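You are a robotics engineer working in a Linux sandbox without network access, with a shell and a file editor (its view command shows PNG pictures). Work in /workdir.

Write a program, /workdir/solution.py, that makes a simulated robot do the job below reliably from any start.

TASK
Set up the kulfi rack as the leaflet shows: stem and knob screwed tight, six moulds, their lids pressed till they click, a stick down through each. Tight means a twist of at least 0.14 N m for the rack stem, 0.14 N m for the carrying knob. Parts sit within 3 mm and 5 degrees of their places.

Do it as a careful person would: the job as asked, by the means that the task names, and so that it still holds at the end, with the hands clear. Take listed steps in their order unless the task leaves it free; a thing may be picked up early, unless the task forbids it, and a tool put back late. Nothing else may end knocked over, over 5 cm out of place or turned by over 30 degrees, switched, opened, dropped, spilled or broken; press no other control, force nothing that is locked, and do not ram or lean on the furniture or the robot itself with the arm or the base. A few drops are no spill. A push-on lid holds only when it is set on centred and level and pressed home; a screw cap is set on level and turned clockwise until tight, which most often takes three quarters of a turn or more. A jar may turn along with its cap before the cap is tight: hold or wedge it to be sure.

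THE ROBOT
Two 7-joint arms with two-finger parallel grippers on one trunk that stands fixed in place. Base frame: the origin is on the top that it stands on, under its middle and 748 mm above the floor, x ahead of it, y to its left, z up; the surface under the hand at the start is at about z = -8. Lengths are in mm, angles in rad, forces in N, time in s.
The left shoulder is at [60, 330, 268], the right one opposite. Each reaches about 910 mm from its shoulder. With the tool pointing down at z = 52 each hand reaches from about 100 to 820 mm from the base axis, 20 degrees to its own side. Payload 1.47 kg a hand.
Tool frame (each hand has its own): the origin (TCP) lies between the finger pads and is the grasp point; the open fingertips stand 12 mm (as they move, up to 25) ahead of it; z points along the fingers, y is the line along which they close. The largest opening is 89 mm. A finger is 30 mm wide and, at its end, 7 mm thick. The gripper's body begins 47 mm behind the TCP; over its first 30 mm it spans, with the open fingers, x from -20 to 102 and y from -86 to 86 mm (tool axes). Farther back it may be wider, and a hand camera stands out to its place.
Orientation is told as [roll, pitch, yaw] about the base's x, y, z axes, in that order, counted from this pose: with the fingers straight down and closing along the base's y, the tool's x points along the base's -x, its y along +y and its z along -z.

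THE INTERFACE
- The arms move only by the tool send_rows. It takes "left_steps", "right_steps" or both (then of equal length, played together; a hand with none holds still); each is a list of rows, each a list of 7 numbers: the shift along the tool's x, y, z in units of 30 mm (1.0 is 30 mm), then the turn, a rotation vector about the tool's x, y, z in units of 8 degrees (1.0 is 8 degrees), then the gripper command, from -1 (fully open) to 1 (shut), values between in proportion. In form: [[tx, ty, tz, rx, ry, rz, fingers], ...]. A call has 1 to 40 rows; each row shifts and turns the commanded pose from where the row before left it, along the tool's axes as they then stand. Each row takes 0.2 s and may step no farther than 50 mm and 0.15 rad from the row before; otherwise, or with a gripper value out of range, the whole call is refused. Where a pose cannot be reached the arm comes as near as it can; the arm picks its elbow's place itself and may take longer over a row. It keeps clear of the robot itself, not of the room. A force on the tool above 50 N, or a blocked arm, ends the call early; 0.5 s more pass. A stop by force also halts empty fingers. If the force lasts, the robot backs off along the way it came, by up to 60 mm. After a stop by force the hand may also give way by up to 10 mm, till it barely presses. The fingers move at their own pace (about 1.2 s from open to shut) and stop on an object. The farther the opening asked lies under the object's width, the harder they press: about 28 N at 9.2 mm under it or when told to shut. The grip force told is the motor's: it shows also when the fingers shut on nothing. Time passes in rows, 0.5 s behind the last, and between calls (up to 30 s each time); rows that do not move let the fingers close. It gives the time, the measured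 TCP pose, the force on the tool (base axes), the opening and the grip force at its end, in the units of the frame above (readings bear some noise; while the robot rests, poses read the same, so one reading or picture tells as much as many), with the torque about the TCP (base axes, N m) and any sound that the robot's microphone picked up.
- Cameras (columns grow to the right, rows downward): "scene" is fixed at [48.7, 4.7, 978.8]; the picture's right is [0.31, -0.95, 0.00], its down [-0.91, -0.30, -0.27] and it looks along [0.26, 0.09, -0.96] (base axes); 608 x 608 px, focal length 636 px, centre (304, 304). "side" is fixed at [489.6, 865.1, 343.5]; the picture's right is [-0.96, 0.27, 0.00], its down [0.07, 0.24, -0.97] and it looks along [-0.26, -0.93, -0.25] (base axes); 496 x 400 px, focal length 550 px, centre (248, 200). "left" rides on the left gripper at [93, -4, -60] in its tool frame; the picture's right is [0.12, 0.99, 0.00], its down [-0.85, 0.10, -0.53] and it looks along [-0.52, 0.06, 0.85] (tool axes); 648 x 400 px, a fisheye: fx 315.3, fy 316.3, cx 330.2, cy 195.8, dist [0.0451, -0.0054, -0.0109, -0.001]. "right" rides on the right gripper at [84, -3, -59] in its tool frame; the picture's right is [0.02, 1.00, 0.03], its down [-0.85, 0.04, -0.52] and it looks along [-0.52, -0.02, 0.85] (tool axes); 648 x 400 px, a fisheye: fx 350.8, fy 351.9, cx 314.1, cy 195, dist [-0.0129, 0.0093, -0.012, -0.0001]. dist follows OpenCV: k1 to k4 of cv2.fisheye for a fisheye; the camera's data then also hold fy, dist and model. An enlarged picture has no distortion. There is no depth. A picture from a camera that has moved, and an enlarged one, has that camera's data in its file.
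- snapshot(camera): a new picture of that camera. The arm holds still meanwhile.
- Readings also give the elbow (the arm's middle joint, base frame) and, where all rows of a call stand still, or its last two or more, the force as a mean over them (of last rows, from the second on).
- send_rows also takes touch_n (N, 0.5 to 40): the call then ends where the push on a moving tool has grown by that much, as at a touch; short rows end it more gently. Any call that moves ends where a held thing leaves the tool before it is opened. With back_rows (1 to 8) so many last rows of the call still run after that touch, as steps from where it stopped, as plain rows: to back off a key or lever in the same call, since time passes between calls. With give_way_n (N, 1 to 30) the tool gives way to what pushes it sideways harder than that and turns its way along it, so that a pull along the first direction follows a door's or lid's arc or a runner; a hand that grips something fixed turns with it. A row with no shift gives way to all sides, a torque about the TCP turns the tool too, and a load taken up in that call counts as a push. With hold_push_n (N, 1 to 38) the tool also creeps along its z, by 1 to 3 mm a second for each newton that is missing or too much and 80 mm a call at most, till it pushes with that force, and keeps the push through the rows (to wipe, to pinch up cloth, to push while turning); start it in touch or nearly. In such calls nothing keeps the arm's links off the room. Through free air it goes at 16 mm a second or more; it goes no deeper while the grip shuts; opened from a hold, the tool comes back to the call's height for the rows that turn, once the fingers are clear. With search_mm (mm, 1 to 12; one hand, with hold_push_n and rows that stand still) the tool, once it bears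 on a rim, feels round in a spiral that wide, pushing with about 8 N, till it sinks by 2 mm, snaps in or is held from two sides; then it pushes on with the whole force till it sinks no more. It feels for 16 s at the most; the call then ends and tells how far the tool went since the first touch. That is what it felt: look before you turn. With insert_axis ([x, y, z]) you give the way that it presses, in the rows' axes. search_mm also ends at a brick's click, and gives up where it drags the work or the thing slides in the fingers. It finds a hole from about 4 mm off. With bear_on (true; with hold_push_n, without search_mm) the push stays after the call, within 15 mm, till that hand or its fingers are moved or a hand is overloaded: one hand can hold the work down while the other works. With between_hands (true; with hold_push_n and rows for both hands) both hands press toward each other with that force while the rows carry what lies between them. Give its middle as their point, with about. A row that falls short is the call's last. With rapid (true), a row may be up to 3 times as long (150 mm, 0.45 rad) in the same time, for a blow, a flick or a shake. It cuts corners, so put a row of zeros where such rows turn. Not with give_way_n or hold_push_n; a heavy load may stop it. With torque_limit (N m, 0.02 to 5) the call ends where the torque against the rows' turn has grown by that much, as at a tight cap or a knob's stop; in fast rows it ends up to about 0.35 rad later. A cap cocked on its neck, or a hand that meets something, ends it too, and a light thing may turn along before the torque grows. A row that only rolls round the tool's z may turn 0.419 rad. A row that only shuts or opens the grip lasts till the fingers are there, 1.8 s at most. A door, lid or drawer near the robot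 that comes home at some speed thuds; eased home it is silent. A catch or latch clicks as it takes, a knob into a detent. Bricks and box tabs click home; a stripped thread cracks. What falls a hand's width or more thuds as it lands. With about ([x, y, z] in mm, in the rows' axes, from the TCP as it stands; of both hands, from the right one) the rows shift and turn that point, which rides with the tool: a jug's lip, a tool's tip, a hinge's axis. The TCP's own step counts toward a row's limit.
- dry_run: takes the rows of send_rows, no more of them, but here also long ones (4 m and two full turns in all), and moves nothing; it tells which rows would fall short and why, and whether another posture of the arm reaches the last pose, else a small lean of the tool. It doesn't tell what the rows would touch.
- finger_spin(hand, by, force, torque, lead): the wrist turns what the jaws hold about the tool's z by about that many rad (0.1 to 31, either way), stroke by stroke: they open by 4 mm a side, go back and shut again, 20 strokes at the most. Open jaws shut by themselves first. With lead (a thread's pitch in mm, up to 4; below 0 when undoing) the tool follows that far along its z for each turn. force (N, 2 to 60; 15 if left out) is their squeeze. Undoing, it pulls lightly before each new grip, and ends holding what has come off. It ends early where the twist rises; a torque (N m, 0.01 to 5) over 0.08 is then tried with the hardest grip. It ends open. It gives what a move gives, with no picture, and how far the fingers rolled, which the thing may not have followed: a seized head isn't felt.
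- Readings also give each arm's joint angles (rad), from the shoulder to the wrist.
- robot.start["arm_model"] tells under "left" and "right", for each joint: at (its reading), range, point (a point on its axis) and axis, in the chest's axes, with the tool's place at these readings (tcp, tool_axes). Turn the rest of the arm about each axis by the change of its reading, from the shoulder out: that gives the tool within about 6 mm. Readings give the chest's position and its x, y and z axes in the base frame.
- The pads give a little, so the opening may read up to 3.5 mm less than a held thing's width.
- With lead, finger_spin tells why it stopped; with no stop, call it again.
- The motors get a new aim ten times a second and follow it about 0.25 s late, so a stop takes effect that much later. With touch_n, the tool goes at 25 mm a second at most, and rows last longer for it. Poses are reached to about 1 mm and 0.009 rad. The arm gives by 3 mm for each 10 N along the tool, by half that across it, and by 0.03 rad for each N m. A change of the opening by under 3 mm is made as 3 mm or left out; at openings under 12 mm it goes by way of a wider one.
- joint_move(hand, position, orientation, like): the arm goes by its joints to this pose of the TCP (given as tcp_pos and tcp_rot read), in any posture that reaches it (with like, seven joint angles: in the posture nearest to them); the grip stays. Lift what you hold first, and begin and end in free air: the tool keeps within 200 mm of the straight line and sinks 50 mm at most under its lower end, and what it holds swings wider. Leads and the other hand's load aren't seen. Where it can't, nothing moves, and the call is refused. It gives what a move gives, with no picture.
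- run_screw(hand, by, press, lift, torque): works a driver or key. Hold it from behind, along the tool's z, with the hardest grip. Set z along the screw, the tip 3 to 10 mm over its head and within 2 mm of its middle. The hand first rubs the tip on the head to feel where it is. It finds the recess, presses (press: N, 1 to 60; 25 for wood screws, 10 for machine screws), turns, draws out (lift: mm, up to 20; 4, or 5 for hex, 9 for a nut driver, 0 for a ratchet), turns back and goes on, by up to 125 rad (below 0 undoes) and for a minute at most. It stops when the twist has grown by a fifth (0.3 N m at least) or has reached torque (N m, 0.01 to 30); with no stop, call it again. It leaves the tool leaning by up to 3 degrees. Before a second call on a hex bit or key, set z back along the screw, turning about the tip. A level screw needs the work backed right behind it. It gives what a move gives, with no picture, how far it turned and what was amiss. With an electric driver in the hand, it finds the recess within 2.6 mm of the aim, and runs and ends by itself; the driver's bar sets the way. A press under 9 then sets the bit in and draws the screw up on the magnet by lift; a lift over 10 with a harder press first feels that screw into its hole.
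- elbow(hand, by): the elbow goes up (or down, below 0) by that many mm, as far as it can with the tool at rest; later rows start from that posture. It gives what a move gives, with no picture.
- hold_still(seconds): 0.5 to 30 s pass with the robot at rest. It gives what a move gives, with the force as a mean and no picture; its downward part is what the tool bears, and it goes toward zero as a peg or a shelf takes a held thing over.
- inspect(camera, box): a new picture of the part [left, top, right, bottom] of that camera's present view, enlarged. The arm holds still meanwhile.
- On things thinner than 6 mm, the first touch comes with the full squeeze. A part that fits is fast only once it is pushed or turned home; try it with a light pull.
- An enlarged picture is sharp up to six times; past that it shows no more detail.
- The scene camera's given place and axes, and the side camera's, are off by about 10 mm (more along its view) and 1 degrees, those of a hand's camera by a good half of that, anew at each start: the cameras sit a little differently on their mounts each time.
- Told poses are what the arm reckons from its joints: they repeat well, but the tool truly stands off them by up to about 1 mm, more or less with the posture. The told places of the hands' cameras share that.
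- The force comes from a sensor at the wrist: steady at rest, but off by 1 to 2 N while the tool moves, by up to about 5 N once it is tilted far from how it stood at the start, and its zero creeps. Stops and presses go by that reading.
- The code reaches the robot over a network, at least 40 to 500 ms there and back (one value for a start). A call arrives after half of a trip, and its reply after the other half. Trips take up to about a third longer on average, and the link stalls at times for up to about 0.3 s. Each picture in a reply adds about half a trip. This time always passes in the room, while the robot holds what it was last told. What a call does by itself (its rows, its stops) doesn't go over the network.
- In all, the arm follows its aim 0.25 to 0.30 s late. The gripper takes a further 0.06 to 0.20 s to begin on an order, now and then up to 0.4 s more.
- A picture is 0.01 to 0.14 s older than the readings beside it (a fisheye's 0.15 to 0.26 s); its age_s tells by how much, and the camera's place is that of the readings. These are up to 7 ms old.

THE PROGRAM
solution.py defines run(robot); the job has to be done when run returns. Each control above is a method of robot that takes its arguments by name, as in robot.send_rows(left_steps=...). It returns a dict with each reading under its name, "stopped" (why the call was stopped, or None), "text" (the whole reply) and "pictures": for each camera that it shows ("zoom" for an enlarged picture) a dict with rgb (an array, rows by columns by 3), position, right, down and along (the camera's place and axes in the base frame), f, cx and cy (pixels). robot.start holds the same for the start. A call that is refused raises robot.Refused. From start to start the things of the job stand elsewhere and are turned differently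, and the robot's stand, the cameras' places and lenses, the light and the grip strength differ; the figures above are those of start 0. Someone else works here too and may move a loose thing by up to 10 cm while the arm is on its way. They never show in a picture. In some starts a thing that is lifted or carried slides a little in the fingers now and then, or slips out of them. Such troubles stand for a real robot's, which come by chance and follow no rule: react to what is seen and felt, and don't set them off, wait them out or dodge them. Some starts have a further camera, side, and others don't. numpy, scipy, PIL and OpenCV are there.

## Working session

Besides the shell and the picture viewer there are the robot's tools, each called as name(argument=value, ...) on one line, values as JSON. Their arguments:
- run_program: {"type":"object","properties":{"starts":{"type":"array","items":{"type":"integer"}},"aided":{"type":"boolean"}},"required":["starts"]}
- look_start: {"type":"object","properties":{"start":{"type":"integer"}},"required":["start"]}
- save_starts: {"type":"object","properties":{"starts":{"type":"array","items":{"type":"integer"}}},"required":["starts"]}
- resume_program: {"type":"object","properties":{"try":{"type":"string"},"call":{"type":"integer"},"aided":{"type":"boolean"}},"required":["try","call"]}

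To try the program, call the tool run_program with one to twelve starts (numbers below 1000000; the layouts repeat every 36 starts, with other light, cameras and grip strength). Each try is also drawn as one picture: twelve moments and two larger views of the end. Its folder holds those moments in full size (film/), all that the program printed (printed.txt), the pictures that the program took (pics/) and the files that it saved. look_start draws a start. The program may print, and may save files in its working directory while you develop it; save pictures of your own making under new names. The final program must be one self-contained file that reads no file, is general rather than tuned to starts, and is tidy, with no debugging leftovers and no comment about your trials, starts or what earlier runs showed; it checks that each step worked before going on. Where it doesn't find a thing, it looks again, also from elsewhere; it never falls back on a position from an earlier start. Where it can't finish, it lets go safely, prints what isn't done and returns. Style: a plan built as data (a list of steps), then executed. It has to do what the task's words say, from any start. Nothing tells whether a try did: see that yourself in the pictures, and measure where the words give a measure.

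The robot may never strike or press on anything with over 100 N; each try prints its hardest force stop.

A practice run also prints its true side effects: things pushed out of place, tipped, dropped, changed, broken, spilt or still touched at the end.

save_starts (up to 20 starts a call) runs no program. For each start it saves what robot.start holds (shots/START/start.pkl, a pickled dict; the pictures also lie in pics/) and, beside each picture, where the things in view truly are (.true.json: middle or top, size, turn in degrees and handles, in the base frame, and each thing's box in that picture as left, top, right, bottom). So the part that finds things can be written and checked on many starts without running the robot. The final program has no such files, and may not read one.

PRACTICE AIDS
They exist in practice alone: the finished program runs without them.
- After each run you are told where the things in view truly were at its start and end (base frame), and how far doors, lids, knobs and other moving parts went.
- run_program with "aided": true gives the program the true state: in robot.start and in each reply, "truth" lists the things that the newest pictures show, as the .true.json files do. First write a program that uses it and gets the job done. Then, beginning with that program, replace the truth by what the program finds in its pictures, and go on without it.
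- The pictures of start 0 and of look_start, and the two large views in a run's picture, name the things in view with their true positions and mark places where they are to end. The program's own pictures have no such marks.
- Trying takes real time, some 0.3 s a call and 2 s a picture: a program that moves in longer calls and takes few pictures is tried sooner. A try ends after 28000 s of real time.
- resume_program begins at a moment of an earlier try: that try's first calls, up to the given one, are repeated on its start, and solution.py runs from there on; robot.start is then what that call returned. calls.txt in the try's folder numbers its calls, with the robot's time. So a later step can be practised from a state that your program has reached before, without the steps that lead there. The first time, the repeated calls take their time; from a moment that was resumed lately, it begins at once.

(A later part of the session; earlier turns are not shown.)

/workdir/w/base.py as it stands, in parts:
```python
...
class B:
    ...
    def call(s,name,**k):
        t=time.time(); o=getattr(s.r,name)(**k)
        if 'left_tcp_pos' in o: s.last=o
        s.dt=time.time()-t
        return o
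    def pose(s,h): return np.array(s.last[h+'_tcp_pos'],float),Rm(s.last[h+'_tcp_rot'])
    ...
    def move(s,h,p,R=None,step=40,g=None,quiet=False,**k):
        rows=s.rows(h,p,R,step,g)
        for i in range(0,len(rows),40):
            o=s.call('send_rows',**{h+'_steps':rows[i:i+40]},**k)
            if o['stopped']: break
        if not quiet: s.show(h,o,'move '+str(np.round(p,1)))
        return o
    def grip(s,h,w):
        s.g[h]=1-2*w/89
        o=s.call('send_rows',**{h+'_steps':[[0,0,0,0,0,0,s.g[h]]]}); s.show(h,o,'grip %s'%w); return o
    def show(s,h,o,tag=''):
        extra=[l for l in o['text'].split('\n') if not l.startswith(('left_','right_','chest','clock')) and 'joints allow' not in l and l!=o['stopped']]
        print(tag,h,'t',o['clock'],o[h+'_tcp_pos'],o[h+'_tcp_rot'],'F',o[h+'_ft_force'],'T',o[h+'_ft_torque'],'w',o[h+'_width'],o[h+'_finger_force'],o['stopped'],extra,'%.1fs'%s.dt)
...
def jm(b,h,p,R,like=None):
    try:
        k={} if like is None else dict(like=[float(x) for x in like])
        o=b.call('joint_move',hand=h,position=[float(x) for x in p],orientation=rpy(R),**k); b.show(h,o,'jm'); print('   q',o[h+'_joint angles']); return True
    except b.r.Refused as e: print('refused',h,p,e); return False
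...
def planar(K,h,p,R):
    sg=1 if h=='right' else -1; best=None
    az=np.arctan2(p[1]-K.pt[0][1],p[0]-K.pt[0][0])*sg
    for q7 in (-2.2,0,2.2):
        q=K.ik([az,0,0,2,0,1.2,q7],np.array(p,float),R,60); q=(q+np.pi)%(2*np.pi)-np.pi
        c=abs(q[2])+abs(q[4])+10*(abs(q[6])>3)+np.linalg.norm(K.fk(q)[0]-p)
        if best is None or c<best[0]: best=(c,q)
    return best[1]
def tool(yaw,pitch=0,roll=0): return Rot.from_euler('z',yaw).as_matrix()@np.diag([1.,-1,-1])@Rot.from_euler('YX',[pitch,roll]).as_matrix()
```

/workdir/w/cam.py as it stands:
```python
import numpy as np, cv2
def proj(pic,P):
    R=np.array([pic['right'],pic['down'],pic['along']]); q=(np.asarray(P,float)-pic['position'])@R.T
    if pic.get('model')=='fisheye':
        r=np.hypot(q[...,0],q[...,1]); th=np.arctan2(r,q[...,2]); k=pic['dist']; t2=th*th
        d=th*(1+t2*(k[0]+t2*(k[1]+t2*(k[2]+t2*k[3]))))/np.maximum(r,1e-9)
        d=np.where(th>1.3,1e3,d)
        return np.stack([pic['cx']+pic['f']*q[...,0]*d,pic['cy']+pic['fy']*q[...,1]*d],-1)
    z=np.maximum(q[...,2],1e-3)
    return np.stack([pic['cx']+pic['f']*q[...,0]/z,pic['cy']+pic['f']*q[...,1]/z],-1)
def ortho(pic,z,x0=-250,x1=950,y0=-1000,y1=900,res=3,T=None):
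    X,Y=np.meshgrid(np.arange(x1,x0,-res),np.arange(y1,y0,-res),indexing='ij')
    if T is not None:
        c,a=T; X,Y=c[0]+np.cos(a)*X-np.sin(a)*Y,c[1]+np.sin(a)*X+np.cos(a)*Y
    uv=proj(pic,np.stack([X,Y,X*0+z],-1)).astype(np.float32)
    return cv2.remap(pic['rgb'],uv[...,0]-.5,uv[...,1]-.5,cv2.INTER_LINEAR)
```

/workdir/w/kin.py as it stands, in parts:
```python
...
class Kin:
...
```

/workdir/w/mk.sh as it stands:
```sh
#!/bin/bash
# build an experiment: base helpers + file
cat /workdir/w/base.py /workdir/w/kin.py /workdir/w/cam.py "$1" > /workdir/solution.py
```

```bash
cd /workdir; ls runs; cut -c1-220 runs/011*/printed.txt
```

```text
003_start0
004_start12
005_start12
006_start30
007_start30
008_start0
009_start0
010_start0
011_start0
True []
roll 5.14 left t 30.8 [256.9, 91.7, 150.1] [-0.003, 0.004, -0.504] F [-2.6, 1.0, 9.4] T [0.08, 0.04, 0.03] w 25.0 27.1 None [] 20.2s
     {'name': 'mould rack', 'centre': [257.0, 92.0, 30.0], 'size': [174.0, 174.0, 62.0], 'yaw': -109.0, 'tilt': 0, 'foot_top_z': [-1.0, 61.0]}
     {'name': 'rack stem', 'centre': [257.0, 92.0, 104.0], 'size': [25.0, 25.0, 108.0], 'yaw': -128.0, 'tilt': 0, 'foot_top_z': [50.0, 159.0]}
grip 36 left t 32.5 [256.9, 91.7, 150.1] [-0.003, 0.004, -0.504] F [-0.1, 0.1, 0.0] T [-0.01, -0.02, 0.0] w 35.5 0.0 None [] 4.0s
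roll -5.40 left t 35.9 [256.2, 92.7, 145.9] [-0.002, -0.005, -1.381] F [-0.1, 0.2, -0.1] T [-0.03, -0.03, 0.01] w 35.5 0.0 None [] 2.7s
grip 0 left t 37.2 [256.3, 92.9, 145.9] [-0.002, -0.005, -1.391] F [0.1, 0.2, 0.2] T [0.0, -0.01, 0.03] w 25.0 28.0 None [] 3.6s
roll 5.27 left t 41.3 [256.9, 91.5, 145.1] [-0.003, 0.002, -0.375] F [-2.0, 2.2, 8.9] T [0.1, 0.07, 0.02] w 25.0 28.3 None [] 18.7s
     {'name': 'mould rack', 'centre': [258.0, 91.0, 30.0], 'size': [174.0, 174.0, 62.0], 'yaw': -109.0, 'tilt': 0, 'foot_top_z': [-1.0, 61.0]}
     {'name': 'rack stem', 'centre': [258.0, 91.0, 104.0], 'size': [25.0, 25.0, 108.0], 'yaw': -69.0, 'tilt': 0, 'foot_top_z': [49.0, 158.0]}
grip 36 left t 43.0 [256.9, 91.5, 145.1] [-0.004, 0.002, -0.38] F [-0.1, 0.1, 0.1] T [-0.01, -0.02, 0.0] w 35.5 0.0 None [] 4.3s
roll -5.40 left t 46.4 [256.4, 92.3, 140.9] [-0.002, 0.0, -1.259] F [-0.2, 0.1, 0.0] T [-0.01, -0.05, 0.0] w 35.5 0.0 None [] 2.8s
grip 0 left t 47.7 [256.6, 92.2, 141.2] [0.0, 0.0, -1.26] F [0.4, 0.1, 0.2] T [-0.02, -0.05, 0.01] w 25.0 28.1 None [] 3.7s
roll 5.32 left t 52.8 [256.8, 91.4, 140.3] [-0.007, 0.0, -0.298] F [-3.3, 3.3, 11.7] T [0.14, 0.0, 0.01] w 25.0 28.1 None [] 27.2s
     {'name': 'mould rack', 'centre': [258.0, 91.0, 30.0], 'size': [174.0, 174.0, 62.0], 'yaw': -109.0, 'tilt': 0, 'foot_top_z': [-1.0, 61.0]}
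     {'name': 'rack stem', 'centre': [258.0, 91.0, 103.0], 'size': [25.0, 25.0, 108.0], 'yaw': -14.0, 'tilt': 0, 'foot_top_z': [49.0, 157.0]}
grip 36 left t 54.5 [256.7, 91.5, 140.2] [-0.007, 0.0, -0.298] F [-0.3, 0.0, -0.2] T [0.01, -0.05, 0.0] w 35.5 0.1 None [] 4.6s
roll -5.40 left t 57.9 [256.1, 92.3, 135.0] [-0.004, -0.005, -1.176] F [0.0, 0.0, 0.0] T [0.0, 0.0, 0.0] w 35.5 0.0 None [] 2.7s
grip 0 left t 59.4 [256.5, 92.4, 135.4] [-0.002, -0.005, -1.18] F [0.7, 0.3, 0.4] T [-0.02, -0.06, 0.01] w 25.0 27.5 None [] 3.6s
roll 5.34 left t 64.4 [256.5, 91.5, 134.3] [-0.005, 0.003, -0.236] F [-2.9, 3.2, 11.6] T [0.15, 0.04, 0.03] w 25.0 27.4 None [] 24.3s
     {'name': 'mould rack', 'centre': [258.0, 92.0, 30.0], 'size': [174.0, 174.0, 62.0], 'yaw': -110.0, 'tilt': 0, 'foot_top_z': [-1.0, 61.0]}
     {'name': 'rack stem', 'centre': [258.0, 92.0, 102.0], 'size': [25.0, 25.0, 108.0], 'yaw': 40.0, 'tilt': 0, 'foot_top_z': [48.0, 156.0]}
grip 36 left t 65.9 [256.4, 91.6, 134.2] [-0.005, 0.003, -0.236] F [-0.1, -0.3, -0.1] T [0.05, -0.02, 0.0] w 36.5 0.1 None [] 3.4s
roll -5.40 left t 69.3 [256.5, 92.6, 129.8] [0.0, -0.003, -1.114] F [0.0, 0.2, 0.1] T [-0.01, -0.02, 0.0] w 36.5 0.0 None [] 2.6s
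grip 0 left t 70.7 [256.7, 92.2, 129.5] [0.0, -0.004, -1.122] F [0.8, 0.0, 0.3] T [0.01, -0.06, 0.02] w 24.3 27.7 None [] 3.6s
roll 5.34 left t 71.8 [257.1, 91.6, 128.8] [0.0, -0.004, -1.616] F [-0.4, -0.4, -0.1] T [-0.01, -0.02, -0.09] w 24.3 28.1 stopped in row 3 (left hand): the torque grew by the amount asked; the commanded pose is now the m
     {'name': 'mould rack', 'centre': [258.0, 91.0, 30.0], 'size': [174.0, 174.0, 62.0], 'yaw': -102.0, 'tilt': 0, 'foot_top_z': [-1.0, 61.0]}
     {'name': 'rack stem', 'centre': [258.0, 91.0, 102.0], 'size': [25.0, 25.0, 108.0], 'yaw': 19.0, 'tilt': 0, 'foot_top_z': [48.0, 156.0]}
roll 0.10 left t 72.9 [259.3, 89.9, 128.4] [0.003, -0.011, -1.705] F [-3.9, 3.4, 16.4] T [-0.07, 0.07, 0.19] w 24.3 27.6 None [] 3.9s
     {'name': 'mould rack', 'centre': [259.0, 90.0, 30.0], 'size': [174.0, 174.0, 62.0], 'yaw': -103.0, 'tilt': 0, 'foot_top_z': [-1.0, 61.0]}
     {'name': 'rack stem', 'centre': [259.0, 89.0, 102.0], 'size': [25.0, 25.0, 108.0], 'yaw': 17.0, 'tilt': 0, 'foot_top_z': [48.0, 156.0]}
roll 0.10 left t 74.0 [259.4, 89.8, 128.2] [0.005, -0.01, -1.806] F [-2.3, 0.8, 13.6] T [-0.03, 0.07, 0.24] w 24.3 27.4 None [] 4.2s
     {'name': 'mould rack', 'centre': [259.0, 90.0, 30.0], 'size': [174.0, 174.0, 62.0], 'yaw': -103.0, 'tilt': 0, 'foot_top_z': [-1.0, 61.0]}
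     {'name': 'rack stem', 'centre': [259.0, 89.0, 102.0], 'size': [25.0, 25.0, 108.0], 'yaw': 13.0, 'tilt': 0, 'foot_top_z': [48.0, 156.0]}
roll 0.10 left t 75.0 [259.6, 89.8, 128.1] [0.008, -0.009, -1.908] F [-3.2, 1.1, 15.5] T [-0.02, 0.08, 0.24] w 24.0 28.1 None [] 4.1s
     {'name': 'mould rack', 'centre': [259.0, 89.0, 30.0], 'size': [174.0, 174.0, 62.0], 'yaw': -103.0, 'tilt': 0, 'foot_top_z': [-1.0, 61.0]}
     {'name': 'rack stem', 'centre': [259.0, 89.0, 102.0], 'size': [25.0, 25.0, 108.0], 'yaw': 8.0, 'tilt': 0, 'foot_top_z': [48.0, 156.0]}
roll 0.10 left t 76.1 [259.7, 89.8, 127.2] [0.011, -0.007, -2.002] F [-2.5, 1.0, 15.0] T [-0.02, 0.1, 0.31] w 24.3 27.9 None [] 3.9s
     {'name': 'mould rack', 'centre': [259.0, 89.0, 30.0], 'size': [174.0, 174.0, 62.0], 'yaw': -103.0, 'tilt': 0, 'foot_top_z': [-1.0, 61.0]}
     {'name': 'rack stem', 'centre': [259.0, 89.0, 102.0], 'size': [25.0, 25.0, 108.0], 'yaw': 7.0, 'tilt': 0, 'foot_top_z': [48.0, 156.0]}
roll 0.10 left t 77.2 [259.8, 89.8, 126.6] [0.009, -0.005, -2.106] F [-2.9, -0.1, 13.2] T [0.02, 0.05, 0.21] w 24.3 27.5 None [] 3.6s
     {'name': 'mould rack', 'centre': [259.0, 89.0, 30.0], 'size': [174.0, 174.0, 62.0], 'yaw': -103.0, 'tilt': 0, 'foot_top_z': [-1.0, 61.0]}
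     {'name': 'rack stem', 'centre': [259.0, 89.0, 102.0], 'size': [25.0, 25.0, 108.0], 'yaw': 7.0, 'tilt': 0, 'foot_top_z': [48.0, 156.0]}
roll 0.10 left t 78.3 [259.9, 89.5, 125.7] [0.01, -0.007, -2.208] F [-0.5, 2.2, 14.9] T [0.03, 0.02, 0.19] w 24.3 27.0 None [] 3.8s
     {'name': 'mould rack', 'centre': [259.0, 89.0, 30.0], 'size': [174.0, 174.0, 62.0], 'yaw': -103.0, 'tilt': 0, 'foot_top_z': [-1.0, 61.0]}
     {'name': 'rack stem', 'centre': [259.0, 89.0, 102.0], 'size': [25.0, 25.0, 108.0], 'yaw': 7.0, 'tilt': 0, 'foot_top_z': [48.0, 156.0]}
roll 0.10 left t 79.4 [260.0, 89.7, 124.8] [0.012, -0.004, -2.304] F [-2.8, 0.6, 13.6] T [0.02, 0.04, 0.29] w 24.3 28.0 None [] 3.5s
     {'name': 'mould rack', 'centre': [259.0, 89.0, 30.0], 'size': [174.0, 174.0, 62.0], 'yaw': -103.0, 'tilt': 0, 'foot_top_z': [-1.0, 61.0]}
     {'name': 'rack stem', 'centre': [259.0, 89.0, 102.0], 'size': [25.0, 25.0, 108.0], 'yaw': 7.0, 'tilt': 0, 'foot_top_z': [48.0, 156.0]}
roll 0.10 left t 80.7 [259.9, 89.5, 123.6] [0.016, -0.002, -2.405] F [0.3, 1.9, 13.8] T [0.0, 0.02, 0.18] w 25.3 27.2 None [] 4.6s
     {'name': 'mould rack', 'centre': [259.0, 89.0, 30.0], 'size': [174.0, 174.0, 62.0], 'yaw': -103.0, 'tilt': 0, 'foot_top_z': [-1.0, 61.0]}
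     {'name': 'rack stem', 'centre': [259.0, 89.0, 102.0], 'size': [25.0, 25.0, 108.0], 'yaw': 7.0, 'tilt': 0, 'foot_top_z': [48.0, 156.0]}
```

```bash
cd /workdir; tail -3 runs/011_start0/calls.txt; cat > w/e3.py <<'EOF'
def tip(w): return np.sqrt(55.0 ** 2 - (w / 2 - 9) ** 2) - 30
def run(robot):
    b=B(robot)
    K={h:Kin(robot.start,h) for h in('left','right')}
    def go(h,p,R): return jm(b,h,p,R,planar(K[h],h,p,R))
    def tr(*names):
        T=b.call('snapshot',camera='side')['truth']
        for t in T:
            if t['name'] in names and np.hypot(t['centre'][0]-257,t['centre'][1]-90)<90: print('    ',t)
        return T
    def roll(h,a,step,g,pre=0,**k):
        n=int(np.ceil(abs(a)/step))
        o=b.call('send_rows',**{h+'_steps':([[0,0,pre/30,0,0,0,g]] if pre else [])+[[0,0,0,0,0,a/n/np.radians(8),g]]*n},**k); b.show(h,o,'roll %.2f'%a); return o
    b.grip('left',50); b.move('left',b.pose('left')[0]+[0,0,110]); go('left',[380,330,280],tool(-2))
    T=tr('mould rack'); rack=[t for t in T if t['name']=='mould rack'][0]; rx,ry=rack['centre'][:2]; s=174/180; z0=-1
    h='right'; R=tool(2.5); b.grip(h,55)
    gz=z0+22*s+tip(35)-10
    go(h,[316,-138,120],R); b.move(h,[316,-138,gz+15],R); b.move(h,[316,-138,gz],R,touch_n=8); b.grip(h,0)
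    b.move(h,[316,-138,260],R); off=gz-z0
    R=tool(1.13+2.5); go(h,[rx,ry,260],R); b.move(h,[rx,ry,z0+162*s+off+4],R); b.move(h,[rx,ry,z0+162*s+off+3],R)
    b.call('snapshot',camera=h)
    b.move(h,[rx,ry,z0+150*s+off-2],R,touch_n=4,step=3); print('foot above', b.pose(h)[0][2]-off-z0-150*s)
    tr('mould rack','rack stem','carrying knob')
    for i in range(6):
        q7=b.last[h+'_joint angles'][6]
        o=roll(h,2.8-q7,0.41,1,pre=1.5,torque_limit=0.07)
        tr('mould rack','rack stem','carrying knob')
        if o['stopped']: break
        b.grip(h,44)
        roll(h,-5.6,0.41,b.g[h],pre=-0.7)
        b.grip(h,0)
    for i in range(8):
        o=roll(h,0.1,0.05,1,hold_push_n=12)
        tr('mould rack','rack stem','carrying knob')
        if abs(o[h+'_ft_torque'][2])>0.33: break
    b.grip(h,55); b.move(h,b.pose(h)[0]+[0,0,60]); go(h,[380,-250,280],tool(2))
    print('\n'*2000)
EOF
w/mk.sh w/e3.py
```

```text
51 79.5 s snapshot
52 80.7 s send_rows
53 80.8 s snapshot
```

resume_program(try="011_start0", call=44, aided=true)

```text
start 0: the program ran to its end; ended at 181 s after 65 calls; force stops 0; side effects: none; picture: runs/012_start0/film.png
truly, at the start (base frame, mm): mould rack middle [256.0, 92.0, 30.0], turned -109.0 degrees; kulfi mould middle [273.0, 395.0, 38.0], turned 24.0 degrees; bamboo stick middle [440.0, 28.0, 66.0], turned 77.0 degrees; kulfi mould middle [265.0, 333.0, 38.0], turned -154.0 degrees; bamboo stick middle [449.0, 71.0, 66.0], turned 82.0 degrees; kulfi mould middle [244.0, 213.0, 38.0], turned -78.0 degrees; bamboo stick middle [459.0, 115.0, 66.0], turned 77.0 degrees; kulfi mould middle [219.0, 406.0, 38.0], turned 56.0 degrees; bamboo stick middle [469.0, 158.0, 66.0], turned 77.0 degrees; kulfi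 mould middle [400.0, 150.0, 38.0], turned -122.0 degrees; bamboo stick middle [478.0, 197.0, 66.0], turned 93.0 degrees; kulfi mould middle [331.0, 284.0, 38.0], turned 139.0 degrees; bamboo stick middle [489.0, 245.0, 66.0], turned 57.0 degrees; rack stem middle [429.0, -53.0, 57.0], turned -110.0 degrees; carrying knob middle [315.0, -137.0, 15.0], turned -131.0 degrees; mould lid middle [74.0, 94.0, 0.0], turned 167.0 degrees
truly, at the end (base frame, mm): mould rack middle [260.0, 91.0, 30.0], turned -106.0 degrees; kulfi mould middle [273.0, 395.0, 38.0], turned 24.0 degrees; bamboo stick middle [440.0, 28.0, 66.0], turned 77.0 degrees; kulfi mould middle [265.0, 333.0, 38.0], turned -154.0 degrees; bamboo stick middle [449.0, 71.0, 66.0], turned 82.0 degrees; kulfi mould middle [244.0, 213.0, 38.0], turned -78.0 degrees; bamboo stick middle [460.0, 115.0, 66.0], turned 77.0 degrees; kulfi mould middle [219.0, 406.0, 38.0], turned 56.0 degrees; bamboo stick middle [469.0, 158.0, 66.0], turned 77.0 degrees; kulfi mould middle [400.0, 150.0, 38.0], turned -122.0 degrees; bamboo stick middle [481.0, 197.0, 66.0], turned 92.0 degrees; kulfi mould middle [331.0, 284.0, 38.0], turned 139.0 degrees; bamboo stick middle [489.0, 245.0, 66.0], turned 57.0 degrees; rack stem middle [260.0, 91.0, 102.0], turned 4.0 degrees; carrying knob middle [260.0, 91.0, 161.0], turned 139.0 degrees; mould lid middle [74.0, 94.0, 0.0], turned 167.0 degrees
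lt': 0, 'foot_top_z': [145.0, 177.0]}
grip 55 right t 179.0 [259.2, 91.6, 181.3] [0.005, -0.003, 0.003] F [0.0, -0.1, -0.5] T [0.01, 0.0, -0.01] w 55.0 0.0 None [] 4.3s
move [259.2  91.6 241.3] right t 179.9 [259.1, 89.9, 234.4] [0.005, 0.003, 0.002] F [0.2, 0.1, -0.7] T [-0.04, 0.03, 0.0] w 55.0 0.0 None [] 0.7s
jm right t 181.3 [379.0, -251.1, 280.6] [0.0, 0.003, -1.147] F [-0.2, 0.0, -0.3] T [-0.02, -0.02, -0.01] w 55.0 0.0 None [] 1.1s
   q [0.204, -0.511, 0.03, 2.367, 0.017, 1.286, -1.77]
```

```bash
cd /workdir; grep -v '^$' runs/012*/printed.txt | sed -e "s/'size': \[[^]]*\], //" -e "s/'name': //" | cut -c1-200; tail -1 runs/012*/calls.txt
```

```text
grip 50 left t 77.9 [259.5, 89.8, 127.3] [0.01, -0.005, -2.0] F [-0.2, 0.0, 0.0] T [0.0, -0.03, 0.0] w 50.6 0.2 None [] 4.1s
move [259.5  89.8 237.3] left t 79.1 [258.1, 91.3, 230.0] [0.0, -0.007, -2.018] F [-0.1, 0.1, -0.1] T [-0.01, -0.01, 0.0] w 50.6 0.1 None [] 0.9s
jm left t 84.2 [379.8, 330.2, 280.1] [0.0, 0.002, 1.143] F [-0.2, -0.2, -0.1] T [0.03, -0.04, 0.0] w 50.6 0.1 None [] 3.9s
   q [-0.01, -0.545, 0.007, 2.391, 0.005, 1.295, -2.004]
     {'mould rack', 'centre': [259.0, 90.0, 30.0], 'yaw': -103.0, 'tilt': 0, 'foot_top_z': [-1.0, 61.0]}
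grip 55 right t 86.4 [379.8, -330.1, 330.3] [-0.002, 0.002, -1.138] F [0.0, -0.1, -0.5] T [0.01, 0.01, 0.0] w 54.7 0.0 None [] 1.6s
jm right t 88.1 [315.9, -137.6, 119.6] [-0.002, -0.002, -0.642] F [0.3, -0.3, -0.3] T [0.03, 0.04, 0.01] w 54.7 0.1 None [] 1.3s
   q [0.628, -0.337, 0.019, 2.719, 0.005, 0.759, -1.855]
move [ 316.  -138.    49.6] right t 89.2 [316.3, -138.3, 49.8] [0.002, 0.003, -0.646] F [0.1, -0.2, -0.5] T [0.0, 0.0, 0.01] w 54.7 0.0 None [] 0.8s
move [ 316.  -138.    34.6] right t 90.4 [315.6, -138.4, 35.1] [0.002, 0.003, -0.635] F [-0.1, -0.4, -0.1] T [0.05, -0.02, 0.0] w 54.7 0.0 None [] 1.1s
grip 0 right t 91.8 [315.4, -138.5, 34.9] [-0.002, -0.002, -0.635] F [0.1, -0.4, 0.1] T [0.02, 0.05, 0.0] w 34.6 27.9 None [] 2.5s
move [ 316 -138  260] right t 93.7 [316.1, -138.4, 260.0] [0.002, 0.002, -0.642] F [0.0, -0.1, -0.6] T [0.0, 0.01, -0.01] w 34.6 27.9 None [] 2.4s
jm right t 96.0 [259.3, 89.1, 259.7] [0.0, 0.0, 0.49] F [0.0, -0.6, -0.6] T [0.07, 0.02, 0.0] w 34.6 28.2 None [] 2.2s
   q [1.098, -0.037, 0.028, 1.99, 0.0, 1.189, -2.506]
move [259.   90.  195.2] right t 97.7 [258.8, 90.9, 195.3] [-0.002, 0.0, 0.49] F [-0.1, -0.6, -0.7] T [0.08, 0.0, 0.0] w 34.6 27.9 None [] 1.9s
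move [259.   90.  194.2] right t 98.5 [259.3, 89.8, 194.2] [-0.002, 0.0, 0.49] F [0.0, -0.3, -0.7] T [0.04, 0.01, 0.01] w 34.6 27.9 None [] 0.8s
move [259.   90.  177.6] right t 100.1 [258.9, 90.4, 186.4] [0.0, 0.0, 0.481] F [0.3, -0.1, 0.1] T [0.03, 0.03, 0.0] w 34.6 28.1 stopped in row 5 (right hand): the force on the tool changed by as much
foot above 6.794120972460831
     {'mould rack', 'centre': [259.0, 90.0, 30.0], 'yaw': -103.0, 'tilt': 0, 'foot_top_z': [-1.0, 61.0]}
     {'rack stem', 'centre': [259.0, 90.0, 102.0], 'yaw': 7.0, 'tilt': 0, 'foot_top_z': [48.0, 156.0]}
     {'carrying knob', 'centre': [259.0, 90.0, 167.0], 'yaw': -67.0, 'tilt': 0, 'foot_top_z': [151.0, 183.0]}
roll 5.29 right t 106.0 [259.0, 90.5, 185.5] [-0.003, -0.002, 1.469] F [2.4, 0.7, 2.4] T [-0.02, 0.01, 0.02] w 34.6 27.8 None [] 19.4s
     {'mould rack', 'centre': [260.0, 89.0, 30.0], 'yaw': -105.0, 'tilt': 0, 'foot_top_z': [-1.0, 61.0]}
     {'rack stem', 'centre': [260.0, 89.0, 102.0], 'yaw': 5.0, 'tilt': 0, 'foot_top_z': [48.0, 156.0]}
     {'carrying knob', 'centre': [260.0, 89.0, 166.0], 'yaw': -11.0, 'tilt': 0, 'foot_top_z': [150.0, 182.0]}
grip 44 right t 107.3 [258.6, 90.2, 185.1] [0.005, 0.002, 1.478] F [0.0, -0.4, -0.4] T [0.05, 0.01, 0.0] w 44.2 0.2 None [] 2.3s
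roll -5.60 right t 110.9 [258.6, 90.7, 185.6] [0.005, 0.002, 0.793] F [-0.1, 0.0, -0.5] T [-0.01, 0.0, -0.01] w 44.2 0.0 None [] 2.3s
grip 0 right t 112.1 [258.8, 90.4, 185.6] [0.004, 0.002, 0.793] F [0.4, -0.5, 0.0] T [-0.01, -0.04, -0.02] w 33.9 27.5 None [] 2.2s
roll 5.60 right t 117.2 [258.6, 90.8, 184.7] [0.003, 0.0, 1.473] F [0.2, -0.6, 2.7] T [-0.01, -0.01, 0.03] w 33.9 28.1 None [] 18.5s
     {'mould rack', 'centre': [260.0, 90.0, 30.0], 'yaw': -106.0, 'tilt': 0, 'foot_top_z': [-1.0, 61.0]}
     {'rack stem', 'centre': [259.0, 90.0, 102.0], 'yaw': 4.0, 'tilt': 0, 'foot_top_z': [48.0, 156.0]}
     {'carrying knob', 'centre': [259.0, 90.0, 165.0], 'yaw': 28.0, 'tilt': 0, 'foot_top_z': [149.0, 181.0]}
grip 44 right t 118.5 [258.4, 90.6, 184.0] [0.003, 0.0, 1.473] F [-0.1, 0.2, -0.4] T [-0.04, -0.01, 0.0] w 43.5 0.1 None [] 2.2s
roll -5.60 right t 122.1 [258.4, 90.8, 185.1] [0.005, 0.0, 0.794] F [0.2, -0.1, -0.3] T [0.01, 0.04, 0.01] w 43.5 0.0 None [] 2.6s
grip 0 right t 123.8 [258.6, 90.6, 185.2] [0.005, 0.0, 0.794] F [0.5, -0.6, 0.2] T [0.01, 0.02, 0.01] w 34.6 28.1 None [] 3.8s
roll 5.60 right t 128.6 [258.9, 90.5, 184.2] [0.003, 0.0, 1.473] F [-0.4, -0.5, 2.5] T [0.0, 0.04, 0.02] w 34.6 28.2 None [] 17.2s
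     {'mould rack', 'centre': [260.0, 90.0, 30.0], 'yaw': -106.0, 'tilt': 0, 'foot_top_z': [-1.0, 61.0]}
     {'rack stem', 'centre': [260.0, 90.0, 102.0], 'yaw': 4.0, 'tilt': 0, 'foot_top_z': [48.0, 156.0]}
     {'carrying knob', 'centre': [260.0, 90.0, 164.0], 'yaw': 67.0, 'tilt': 0, 'foot_top_z': [148.0, 180.0]}
grip 44 right t 129.8 [258.8, 90.4, 182.8] [0.003, 0.0, 1.48] F [-0.3, -0.1, -0.2] T [0.01, -0.04, 0.0] w 44.2 0.0 None [] 2.7s
roll -5.60 right t 133.4 [258.8, 90.1, 184.0] [0.003, 0.0, 0.8] F [-0.2, -0.1, -0.1] T [0.01, -0.03, 0.0] w 44.2 0.1 None [] 2.7s
grip 0 right t 134.6 [258.9, 90.2, 184.1] [0.003, 0.0, 0.798] F [-0.4, 0.2, 0.2] T [0.0, -0.01, -0.01] w 34.9 27.5 None [] 2.6s
roll 5.60 right t 140.6 [258.9, 90.7, 183.2] [0.004, -0.002, 1.473] F [-0.7, -0.4, 2.1] T [-0.05, -0.02, 0.02] w 34.9 27.8 None [] 22.2s
     {'mould rack', 'centre': [260.0, 90.0, 30.0], 'yaw': -106.0, 'tilt': 0, 'foot_top_z': [-1.0, 61.0]}
     {'rack stem', 'centre': [260.0, 90.0, 102.0], 'yaw': 4.0, 'tilt': 0, 'foot_top_z': [48.0, 156.0]}
     {'carrying knob', 'centre': [260.0, 90.0, 163.0], 'yaw': 106.0, 'tilt': 0, 'foot_top_z': [147.0, 179.0]}
grip 44 right t 141.9 [258.8, 90.6, 182.7] [0.003, -0.002, 1.482] F [-0.2, 0.0, -0.5] T [0.0, -0.02, 0.0] w 44.2 0.0 None [] 2.2s
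roll -5.60 right t 145.4 [259.0, 90.8, 183.3] [0.005, -0.002, 0.803] F [0.0, -0.3, -0.3] T [0.03, 0.01, -0.01] w 44.2 0.0 None [] 2.3s
grip 0 right t 146.8 [259.1, 90.8, 183.3] [0.005, -0.001, 0.801] F [0.1, -0.5, 0.0] T [0.03, 0.01, -0.01] w 34.6 28.0 None [] 3.5s
roll 5.60 right t 152.4 [258.6, 91.0, 182.5] [-0.004, -0.003, 1.48] F [-0.2, 0.5, 2.5] T [-0.01, -0.03, 0.02] w 34.6 27.8 None [] 23.5s
     {'mould rack', 'centre': [260.0, 90.0, 30.0], 'yaw': -106.0, 'tilt': 0, 'foot_top_z': [-1.0, 61.0]}
     {'rack stem', 'centre': [260.0, 90.0, 102.0], 'yaw': 4.0, 'tilt': 0, 'foot_top_z': [48.0, 156.0]}
     {'carrying knob', 'centre': [260.0, 90.0, 162.0], 'yaw': 145.0, 'tilt': 0, 'foot_top_z': [146.0, 178.0]}
grip 44 right t 153.5 [258.6, 90.2, 180.9] [0.005, 0.0, 1.48] F [0.0, 0.0, -0.4] T [-0.01, 0.0, -0.01] w 44.2 0.1 None [] 2.4s
roll -5.60 right t 157.0 [259.1, 90.4, 182.3] [0.003, -0.002, 0.801] F [0.0, 0.0, -0.5] T [-0.01, 0.02, 0.01] w 44.2 0.0 None [] 2.7s
grip 0 right t 158.4 [259.0, 90.7, 182.5] [0.004, -0.003, 0.8] F [-0.2, 0.0, -0.3] T [-0.01, 0.01, 0.02] w 33.9 27.9 None [] 3.0s
roll 5.60 right t 162.1 [259.1, 90.5, 181.4] [0.002, 0.0, 1.482] F [-0.1, -0.8, 2.5] T [-0.05, 0.02, 0.03] w 33.9 27.6 None [] 14.2s
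     {'mould rack', 'centre': [260.0, 90.0, 30.0], 'yaw': -106.0, 'tilt': 0, 'foot_top_z': [-1.0, 61.0]}
     {'rack stem', 'centre': [260.0, 90.0, 102.0], 'yaw': 4.0, 'tilt': 0, 'foot_top_z': [48.0, 156.0]}
     {'carrying knob', 'centre': [260.0, 90.0, 162.0], 'yaw': -176.0, 'tilt': 0, 'foot_top_z': [146.0, 177.0]}
grip 44 right t 163.4 [258.5, 90.4, 181.0] [0.002, 0.0, 1.489] F [-0.1, -0.2, -0.5] T [0.01, 0.01, -0.01] w 43.5 0.0 None [] 2.3s
roll -5.60 right t 166.9 [258.4, 90.7, 181.5] [0.005, 0.0, 0.805] F [0.2, -0.3, -0.6] T [0.02, 0.03, -0.01] w 43.5 0.0 None [] 2.5s
grip 0 right t 168.3 [258.9, 90.7, 181.8] [0.005, 0.0, 0.801] F [0.6, -0.8, -0.2] T [0.03, 0.03, -0.02] w 34.6 27.5 None [] 2.8s
roll 0.10 right t 169.3 [259.0, 91.4, 181.4] [0.005, -0.005, 0.707] F [-1.8, -4.8, 13.9] T [-0.09, 0.08, 0.02] w 34.6 27.4 None [] 3.3s
     {'mould rack', 'centre': [260.0, 91.0, 30.0], 'yaw': -106.0, 'tilt': 0, 'foot_top_z': [-1.0, 61.0]}
     {'rack stem', 'centre': [260.0, 91.0, 102.0], 'yaw': 4.0, 'tilt': 0, 'foot_top_z': [48.0, 156.0]}
     {'carrying knob', 'centre': [260.0, 91.0, 161.0], 'yaw': 179.0, 'tilt': 0, 'foot_top_z': [145.0, 177.0]}
roll 0.10 right t 170.4 [259.0, 91.5, 181.4] [0.004, -0.007, 0.606] F [-1.4, -3.7, 12.2] T [-0.14, 0.07, 0.02] w 34.6 28.0 None [] 3.4s
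     {'mould rack', 'centre': [260.0, 91.0, 30.0], 'yaw': -106.0, 'tilt': 0, 'foot_top_z': [-1.0, 61.0]}
     {'rack stem', 'centre': [260.0, 91.0, 102.0], 'yaw': 4.0, 'tilt': 0, 'foot_top_z': [48.0, 156.0]}
     {'carrying knob', 'centre': [260.0, 91.0, 161.0], 'yaw': 173.0, 'tilt': 0, 'foot_top_z': [145.0, 177.0]}
roll 0.10 right t 171.5 [259.1, 91.5, 181.4] [0.002, -0.005, 0.51] F [-1.7, -3.8, 12.1] T [-0.07, -0.09, 0.03] w 34.6 28.0 None [] 4.0s
     {'mould rack', 'centre': [260.0, 91.0, 30.0], 'yaw': -106.0, 'tilt': 0, 'foot_top_z': [-1.0, 61.0]}
     {'rack stem', 'centre': [260.0, 91.0, 102.0], 'yaw': 4.0, 'tilt': 0, 'foot_top_z': [48.0, 156.0]}
     {'carrying knob', 'centre': [260.0, 91.0, 161.0], 'yaw': 168.0, 'tilt': 0, 'foot_top_z': [145.0, 177.0]}
roll 0.10 right t 172.5 [259.1, 91.6, 181.4] [0.004, -0.005, 0.409] F [-1.9, -4.0, 12.3] T [-0.07, -0.06, 0.02] w 34.6 27.8 None [] 3.6s
     {'mould rack', 'centre': [260.0, 91.0, 30.0], 'yaw': -106.0, 'tilt': 0, 'foot_top_z': [-1.0, 61.0]}
     {'rack stem', 'centre': [260.0, 91.0, 102.0], 'yaw': 4.0, 'tilt': 0, 'foot_top_z': [48.0, 156.0]}
     {'carrying knob', 'centre': [260.0, 91.0, 161.0], 'yaw': 162.0, 'tilt': 0, 'foot_top_z': [145.0, 177.0]}
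roll 0.10 right t 173.6 [259.1, 91.6, 181.4] [0.004, -0.005, 0.309] F [-2.0, -3.5, 11.9] T [-0.1, -0.08, 0.03] w 34.6 28.4 None [] 3.7s
     {'mould rack', 'centre': [260.0, 91.0, 30.0], 'yaw': -106.0, 'tilt': 0, 'foot_top_z': [-1.0, 61.0]}
     {'rack stem', 'centre': [260.0, 91.0, 102.0], 'yaw': 4.0, 'tilt': 0, 'foot_top_z': [48.0, 156.0]}
     {'carrying knob', 'centre': [260.0, 91.0, 161.0], 'yaw': 156.0, 'tilt': 0, 'foot_top_z': [145.0, 177.0]}
roll 0.10 right t 174.8 [259.1, 91.6, 181.3] [0.005, -0.005, 0.204] F [-1.7, -3.2, 11.8] T [-0.16, -0.03, 0.0] w 34.6 28.1 None [] 4.2s
     {'mould rack', 'centre': [260.0, 91.0, 30.0], 'yaw': -106.0, 'tilt': 0, 'foot_top_z': [-1.0, 61.0]}
     {'rack stem', 'centre': [260.0, 91.0, 102.0], 'yaw': 4.0, 'tilt': 0, 'foot_top_z': [48.0, 156.0]}
     {'carrying knob', 'centre': [260.0, 91.0, 161.0], 'yaw': 150.0, 'tilt': 0, 'foot_top_z': [145.0, 177.0]}
roll 0.10 right t 175.9 [259.2, 91.7, 181.3] [0.004, -0.003, 0.106] F [-2.0, -3.2, 12.1] T [-0.14, -0.05, 0.04] w 34.6 27.8 None [] 3.4s
     {'mould rack', 'centre': [260.0, 91.0, 30.0], 'yaw': -106.0, 'tilt': 0, 'foot_top_z': [-1.0, 61.0]}
     {'rack stem', 'centre': [260.0, 91.0, 102.0], 'yaw': 4.0, 'tilt': 0, 'foot_top_z': [48.0, 156.0]}
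     {'carrying knob', 'centre': [260.0, 91.0, 161.0], 'yaw': 145.0, 'tilt': 0, 'foot_top_z': [145.0, 177.0]}
roll 0.10 right t 177.1 [259.1, 91.7, 181.3] [0.005, -0.005, 0.003] F [-1.9, -3.1, 12.1] T [-0.19, 0.09, 0.03] w 34.6 27.6 None [] 4.0s
     {'mould rack', 'centre': [260.0, 91.0, 30.0], 'yaw': -106.0, 'tilt': 0, 'foot_top_z': [-1.0, 61.0]}
     {'rack stem', 'centre': [260.0, 91.0, 102.0], 'yaw': 4.0, 'tilt': 0, 'foot_top_z': [48.0, 156.0]}
     {'carrying knob', 'centre': [260.0, 91.0, 161.0], 'yaw': 139.0, 'tilt': 0, 'foot_top_z': [145.0, 177.0]}
grip 55 right t 179.0 [259.2, 91.6, 181.3] [0.005, -0.003, 0.003] F [0.0, -0.1, -0.5] T [0.01, 0.0, -0.01] w 55.0 0.0 None [] 4.3s
move [259.2  91.6 241.3] right t 179.9 [259.1, 89.9, 234.4] [0.005, 0.003, 0.002] F [0.2, 0.1, -0.7] T [-0.04, 0.03, 0.0] w 55.0 0.0 None [] 0.7s
jm right t 181.3 [379.0, -251.1, 280.6] [0.0, 0.003, -1.147] F [-0.2, 0.0, -0.3] T [-0.02, -0.02, -0.01] w 55.0 0.0 None [] 1.1s
   q [0.204, -0.511, 0.03, 2.367, 0.017, 1.286, -1.77]
109 181.3 s joint_move
```

```bash
cd /workdir; grep -n "168.3" runs/012*/calls.txt; cat > w/e4.py <<'EOF'
def tip(w): return np.sqrt(55.0 ** 2 - (w / 2 - 9) ** 2) - 30
def run(robot):
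    b=B(robot)
    K={h:Kin(robot.start,h) for h in('left','right')}
    def go(h,p,R): return jm(b,h,p,R,planar(K[h],h,p,R))
    def tr(*names,cam='side'):
        T=b.call('snapshot',camera=cam)['truth']
        for t in T:
            if t['name'] in names and np.hypot(t['centre'][0]-257,t['centre'][1]-90)<90: print('    ',t)
        return T
    def roll(h,a,step,g,pre=0,**k):
        n=int(np.ceil(abs(a)/step))
        o=b.call('send_rows',**{h+'_steps':([[0,0,pre/30,0,0,0,g]] if pre else [])+[[0,0,0,0,0,a/n/np.radians(8),g]]*n},**k); b.show(h,o,'roll %.2f'%a); return o
    h='right'; s=174/180; z0=-1
    for i in range(3):
        q7=b.last[h+'_joint angles'][6]
        o=roll(h,2.3-q7,0.41,1,pre=1.5,torque_limit=0.07)
        tr('mould rack','rack stem','carrying knob')
        if o['stopped']: break
        b.grip(h,44)
        roll(h,-5.1,0.41,b.g[h],pre=-0.7)
        b.grip(h,0)
    for i in range(3):
        o=roll(h,0.4,0.04,1,hold_push_n=12,torque_limit=max(0.03,0.27-b.last[h+'_ft_torque'][2]))
        T=tr('mould rack','rack stem','carrying knob')
    b.grip(h,55); b.move(h,b.pose(h)[0]+[0,0,60]); go(h,[380,-250,280],tool(2))
    T=tr('mould rack','rack stem','carrying knob'); rack=[t for t in T if t['name']=='mould rack'][0]
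    a=np.radians(rack['yaw']+180); c=np.array(rack['centre'][:2])+64*s*np.array([np.cos(a),np.sin(a)]); print('seat',c)
    def at(xy,z,R,reach): return np.array([*xy,z])-R[:,2]*reach
    # mould
    h='left'; b.grip(h,62); lean=-0.26
    R=tool(1.5,lean); print('lean z',R[:,2]); r=tip(44)-12; xy=(331,284)
    go(h,at(xy,z0+75*s+70,R,r),R); b.move(h,at(xy,z0+75*s+15,R,r),R); b.move(h,at(xy,z0+75*s,R,r),R,touch_n=6); b.grip(h,0); b.call('snapshot',camera=h)
    b.move(h,at(xy,z0+75*s+110,R,r),R)
    R=tool(a,lean); b.move(h,at(c,z0+75*s+110,R,r),R); b.move(h,at(c,z0+(75+43)*s+10,R,r),R); b.call('snapshot',camera=h)
    b.move(h,at(c,z0+80*s-3,R,r),R,touch_n=4,step=5); print('above seat',b.pose(h)[0]-at(c,z0+80*s,R,r))
    b.grip(h,54); b.move(h,b.pose(h)[0]-R[:,2]*60); b.call('snapshot',camera=h); tr('mould rack','kulfi mould')
    b.move(h,b.pose(h)[0]+[0,50,120]); go(h,[380,330,280],tool(2))
    T=tr(cam='scene'); T=b.call('snapshot',camera='right')['truth']; print([t for t in T if 'lid' in t['name']])
    print('\n'*2000)
EOF
w/mk.sh w/e4.py
```

```text
90:90 168.3 s send_rows
```

resume_program(try="012_start0", call=90, aided=true)

```text
start 0: the program ran to its end; ended at 216 s after 36 calls; force stops 0; side effects: none; picture: runs/013_start0/film.png
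truly, at the start (base frame, mm): mould rack middle [256.0, 92.0, 30.0], turned -109.0 degrees; kulfi mould middle [273.0, 395.0, 38.0], turned 24.0 degrees; bamboo stick middle [440.0, 28.0, 66.0], turned 77.0 degrees; kulfi mould middle [265.0, 333.0, 38.0], turned -154.0 degrees; bamboo stick middle [449.0, 71.0, 66.0], turned 82.0 degrees; kulfi mould middle [244.0, 213.0, 38.0], turned -78.0 degrees; bamboo stick middle [459.0, 115.0, 66.0], turned 77.0 degrees; kulfi mould middle [219.0, 406.0, 38.0], turned 56.0 degrees; bamboo stick middle [469.0, 158.0, 66.0], turned 77.0 degrees; kulfi mould middle [400.0, 150.0, 38.0], turned -122.0 degrees; bamboo stick middle [478.0, 197.0, 66.0], turned 93.0 degrees; kulfi mould middle [331.0, 284.0, 38.0], turned 139.0 degrees; bamboo stick middle [489.0, 245.0, 66.0], turned 57.0 degrees; rack stem middle [429.0, -53.0, 57.0], turned -110.0 degrees; carrying knob middle [315.0, -137.0, 15.0], turned -131.0 degrees; mould lid middle [74.0, 94.0, 0.0], turned 167.0 degrees
truly, at the end (base frame, mm): mould rack middle [261.0, 97.0, 30.0], turned -104.0 degrees; kulfi mould middle [273.0, 395.0, 38.0], turned 24.0 degrees; bamboo stick middle [440.0, 28.0, 66.0], turned 77.0 degrees; kulfi mould middle [265.0, 333.0, 38.0], turned -154.0 degrees; bamboo stick middle [449.0, 71.0, 66.0], turned 82.0 degrees; kulfi mould middle [244.0, 213.0, 38.0], turned -78.0 degrees; bamboo stick middle [460.0, 115.0, 66.0], turned 77.0 degrees; kulfi mould middle [219.0, 406.0, 38.0], turned 56.0 degrees; bamboo stick middle [469.0, 158.0, 66.0], turned 77.0 degrees; kulfi mould middle [400.0, 150.0, 38.0], turned -122.0 degrees; bamboo stick middle [481.0, 197.0, 66.0], turned 92.0 degrees; kulfi mould middle [277.0, 156.0, 43.0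], turned 129.0 degrees; bamboo stick middle [489.0, 245.0, 66.0], turned 57.0 degrees; rack stem middle [261.0, 97.0, 102.0], turned 6.0 degrees; carrying knob middle [261.0, 97.0, 161.0], turned -169.0 degrees; mould lid middle [74.0, 94.0, 0.0], turned 167.0 degrees
 'tilt': 0, 'foot_top_z': [4.0, 81.0]}
move [280.8 223.7 264.7] left t 214.2 [280.6, 223.6, 265.0] [0.01, -0.26, -1.812] F [-0.1, 0.0, -0.1] T [-0.02, -0.02, 0.0] w 53.8 0.1 None [] 1.2s
jm left t 215.8 [380.4, 330.1, 280.6] [0.0, -0.005, -1.141] F [-0.2, 0.3, 0.3] T [-0.04, -0.03, 0.0] w 53.8 0.0 None [] 1.4s
   q [-0.017, -0.543, 0.01, 2.389, 0.01, 1.293, 1.99]
[{'name': 'mould lid', 'centre': [74.0, 94.0, 0.0], 'size': [45.0, 45.0, 16.0], 'yaw': 167.0, 'tilt': 0, 'foot_top_z': [-8.0, 8.0]}]
```

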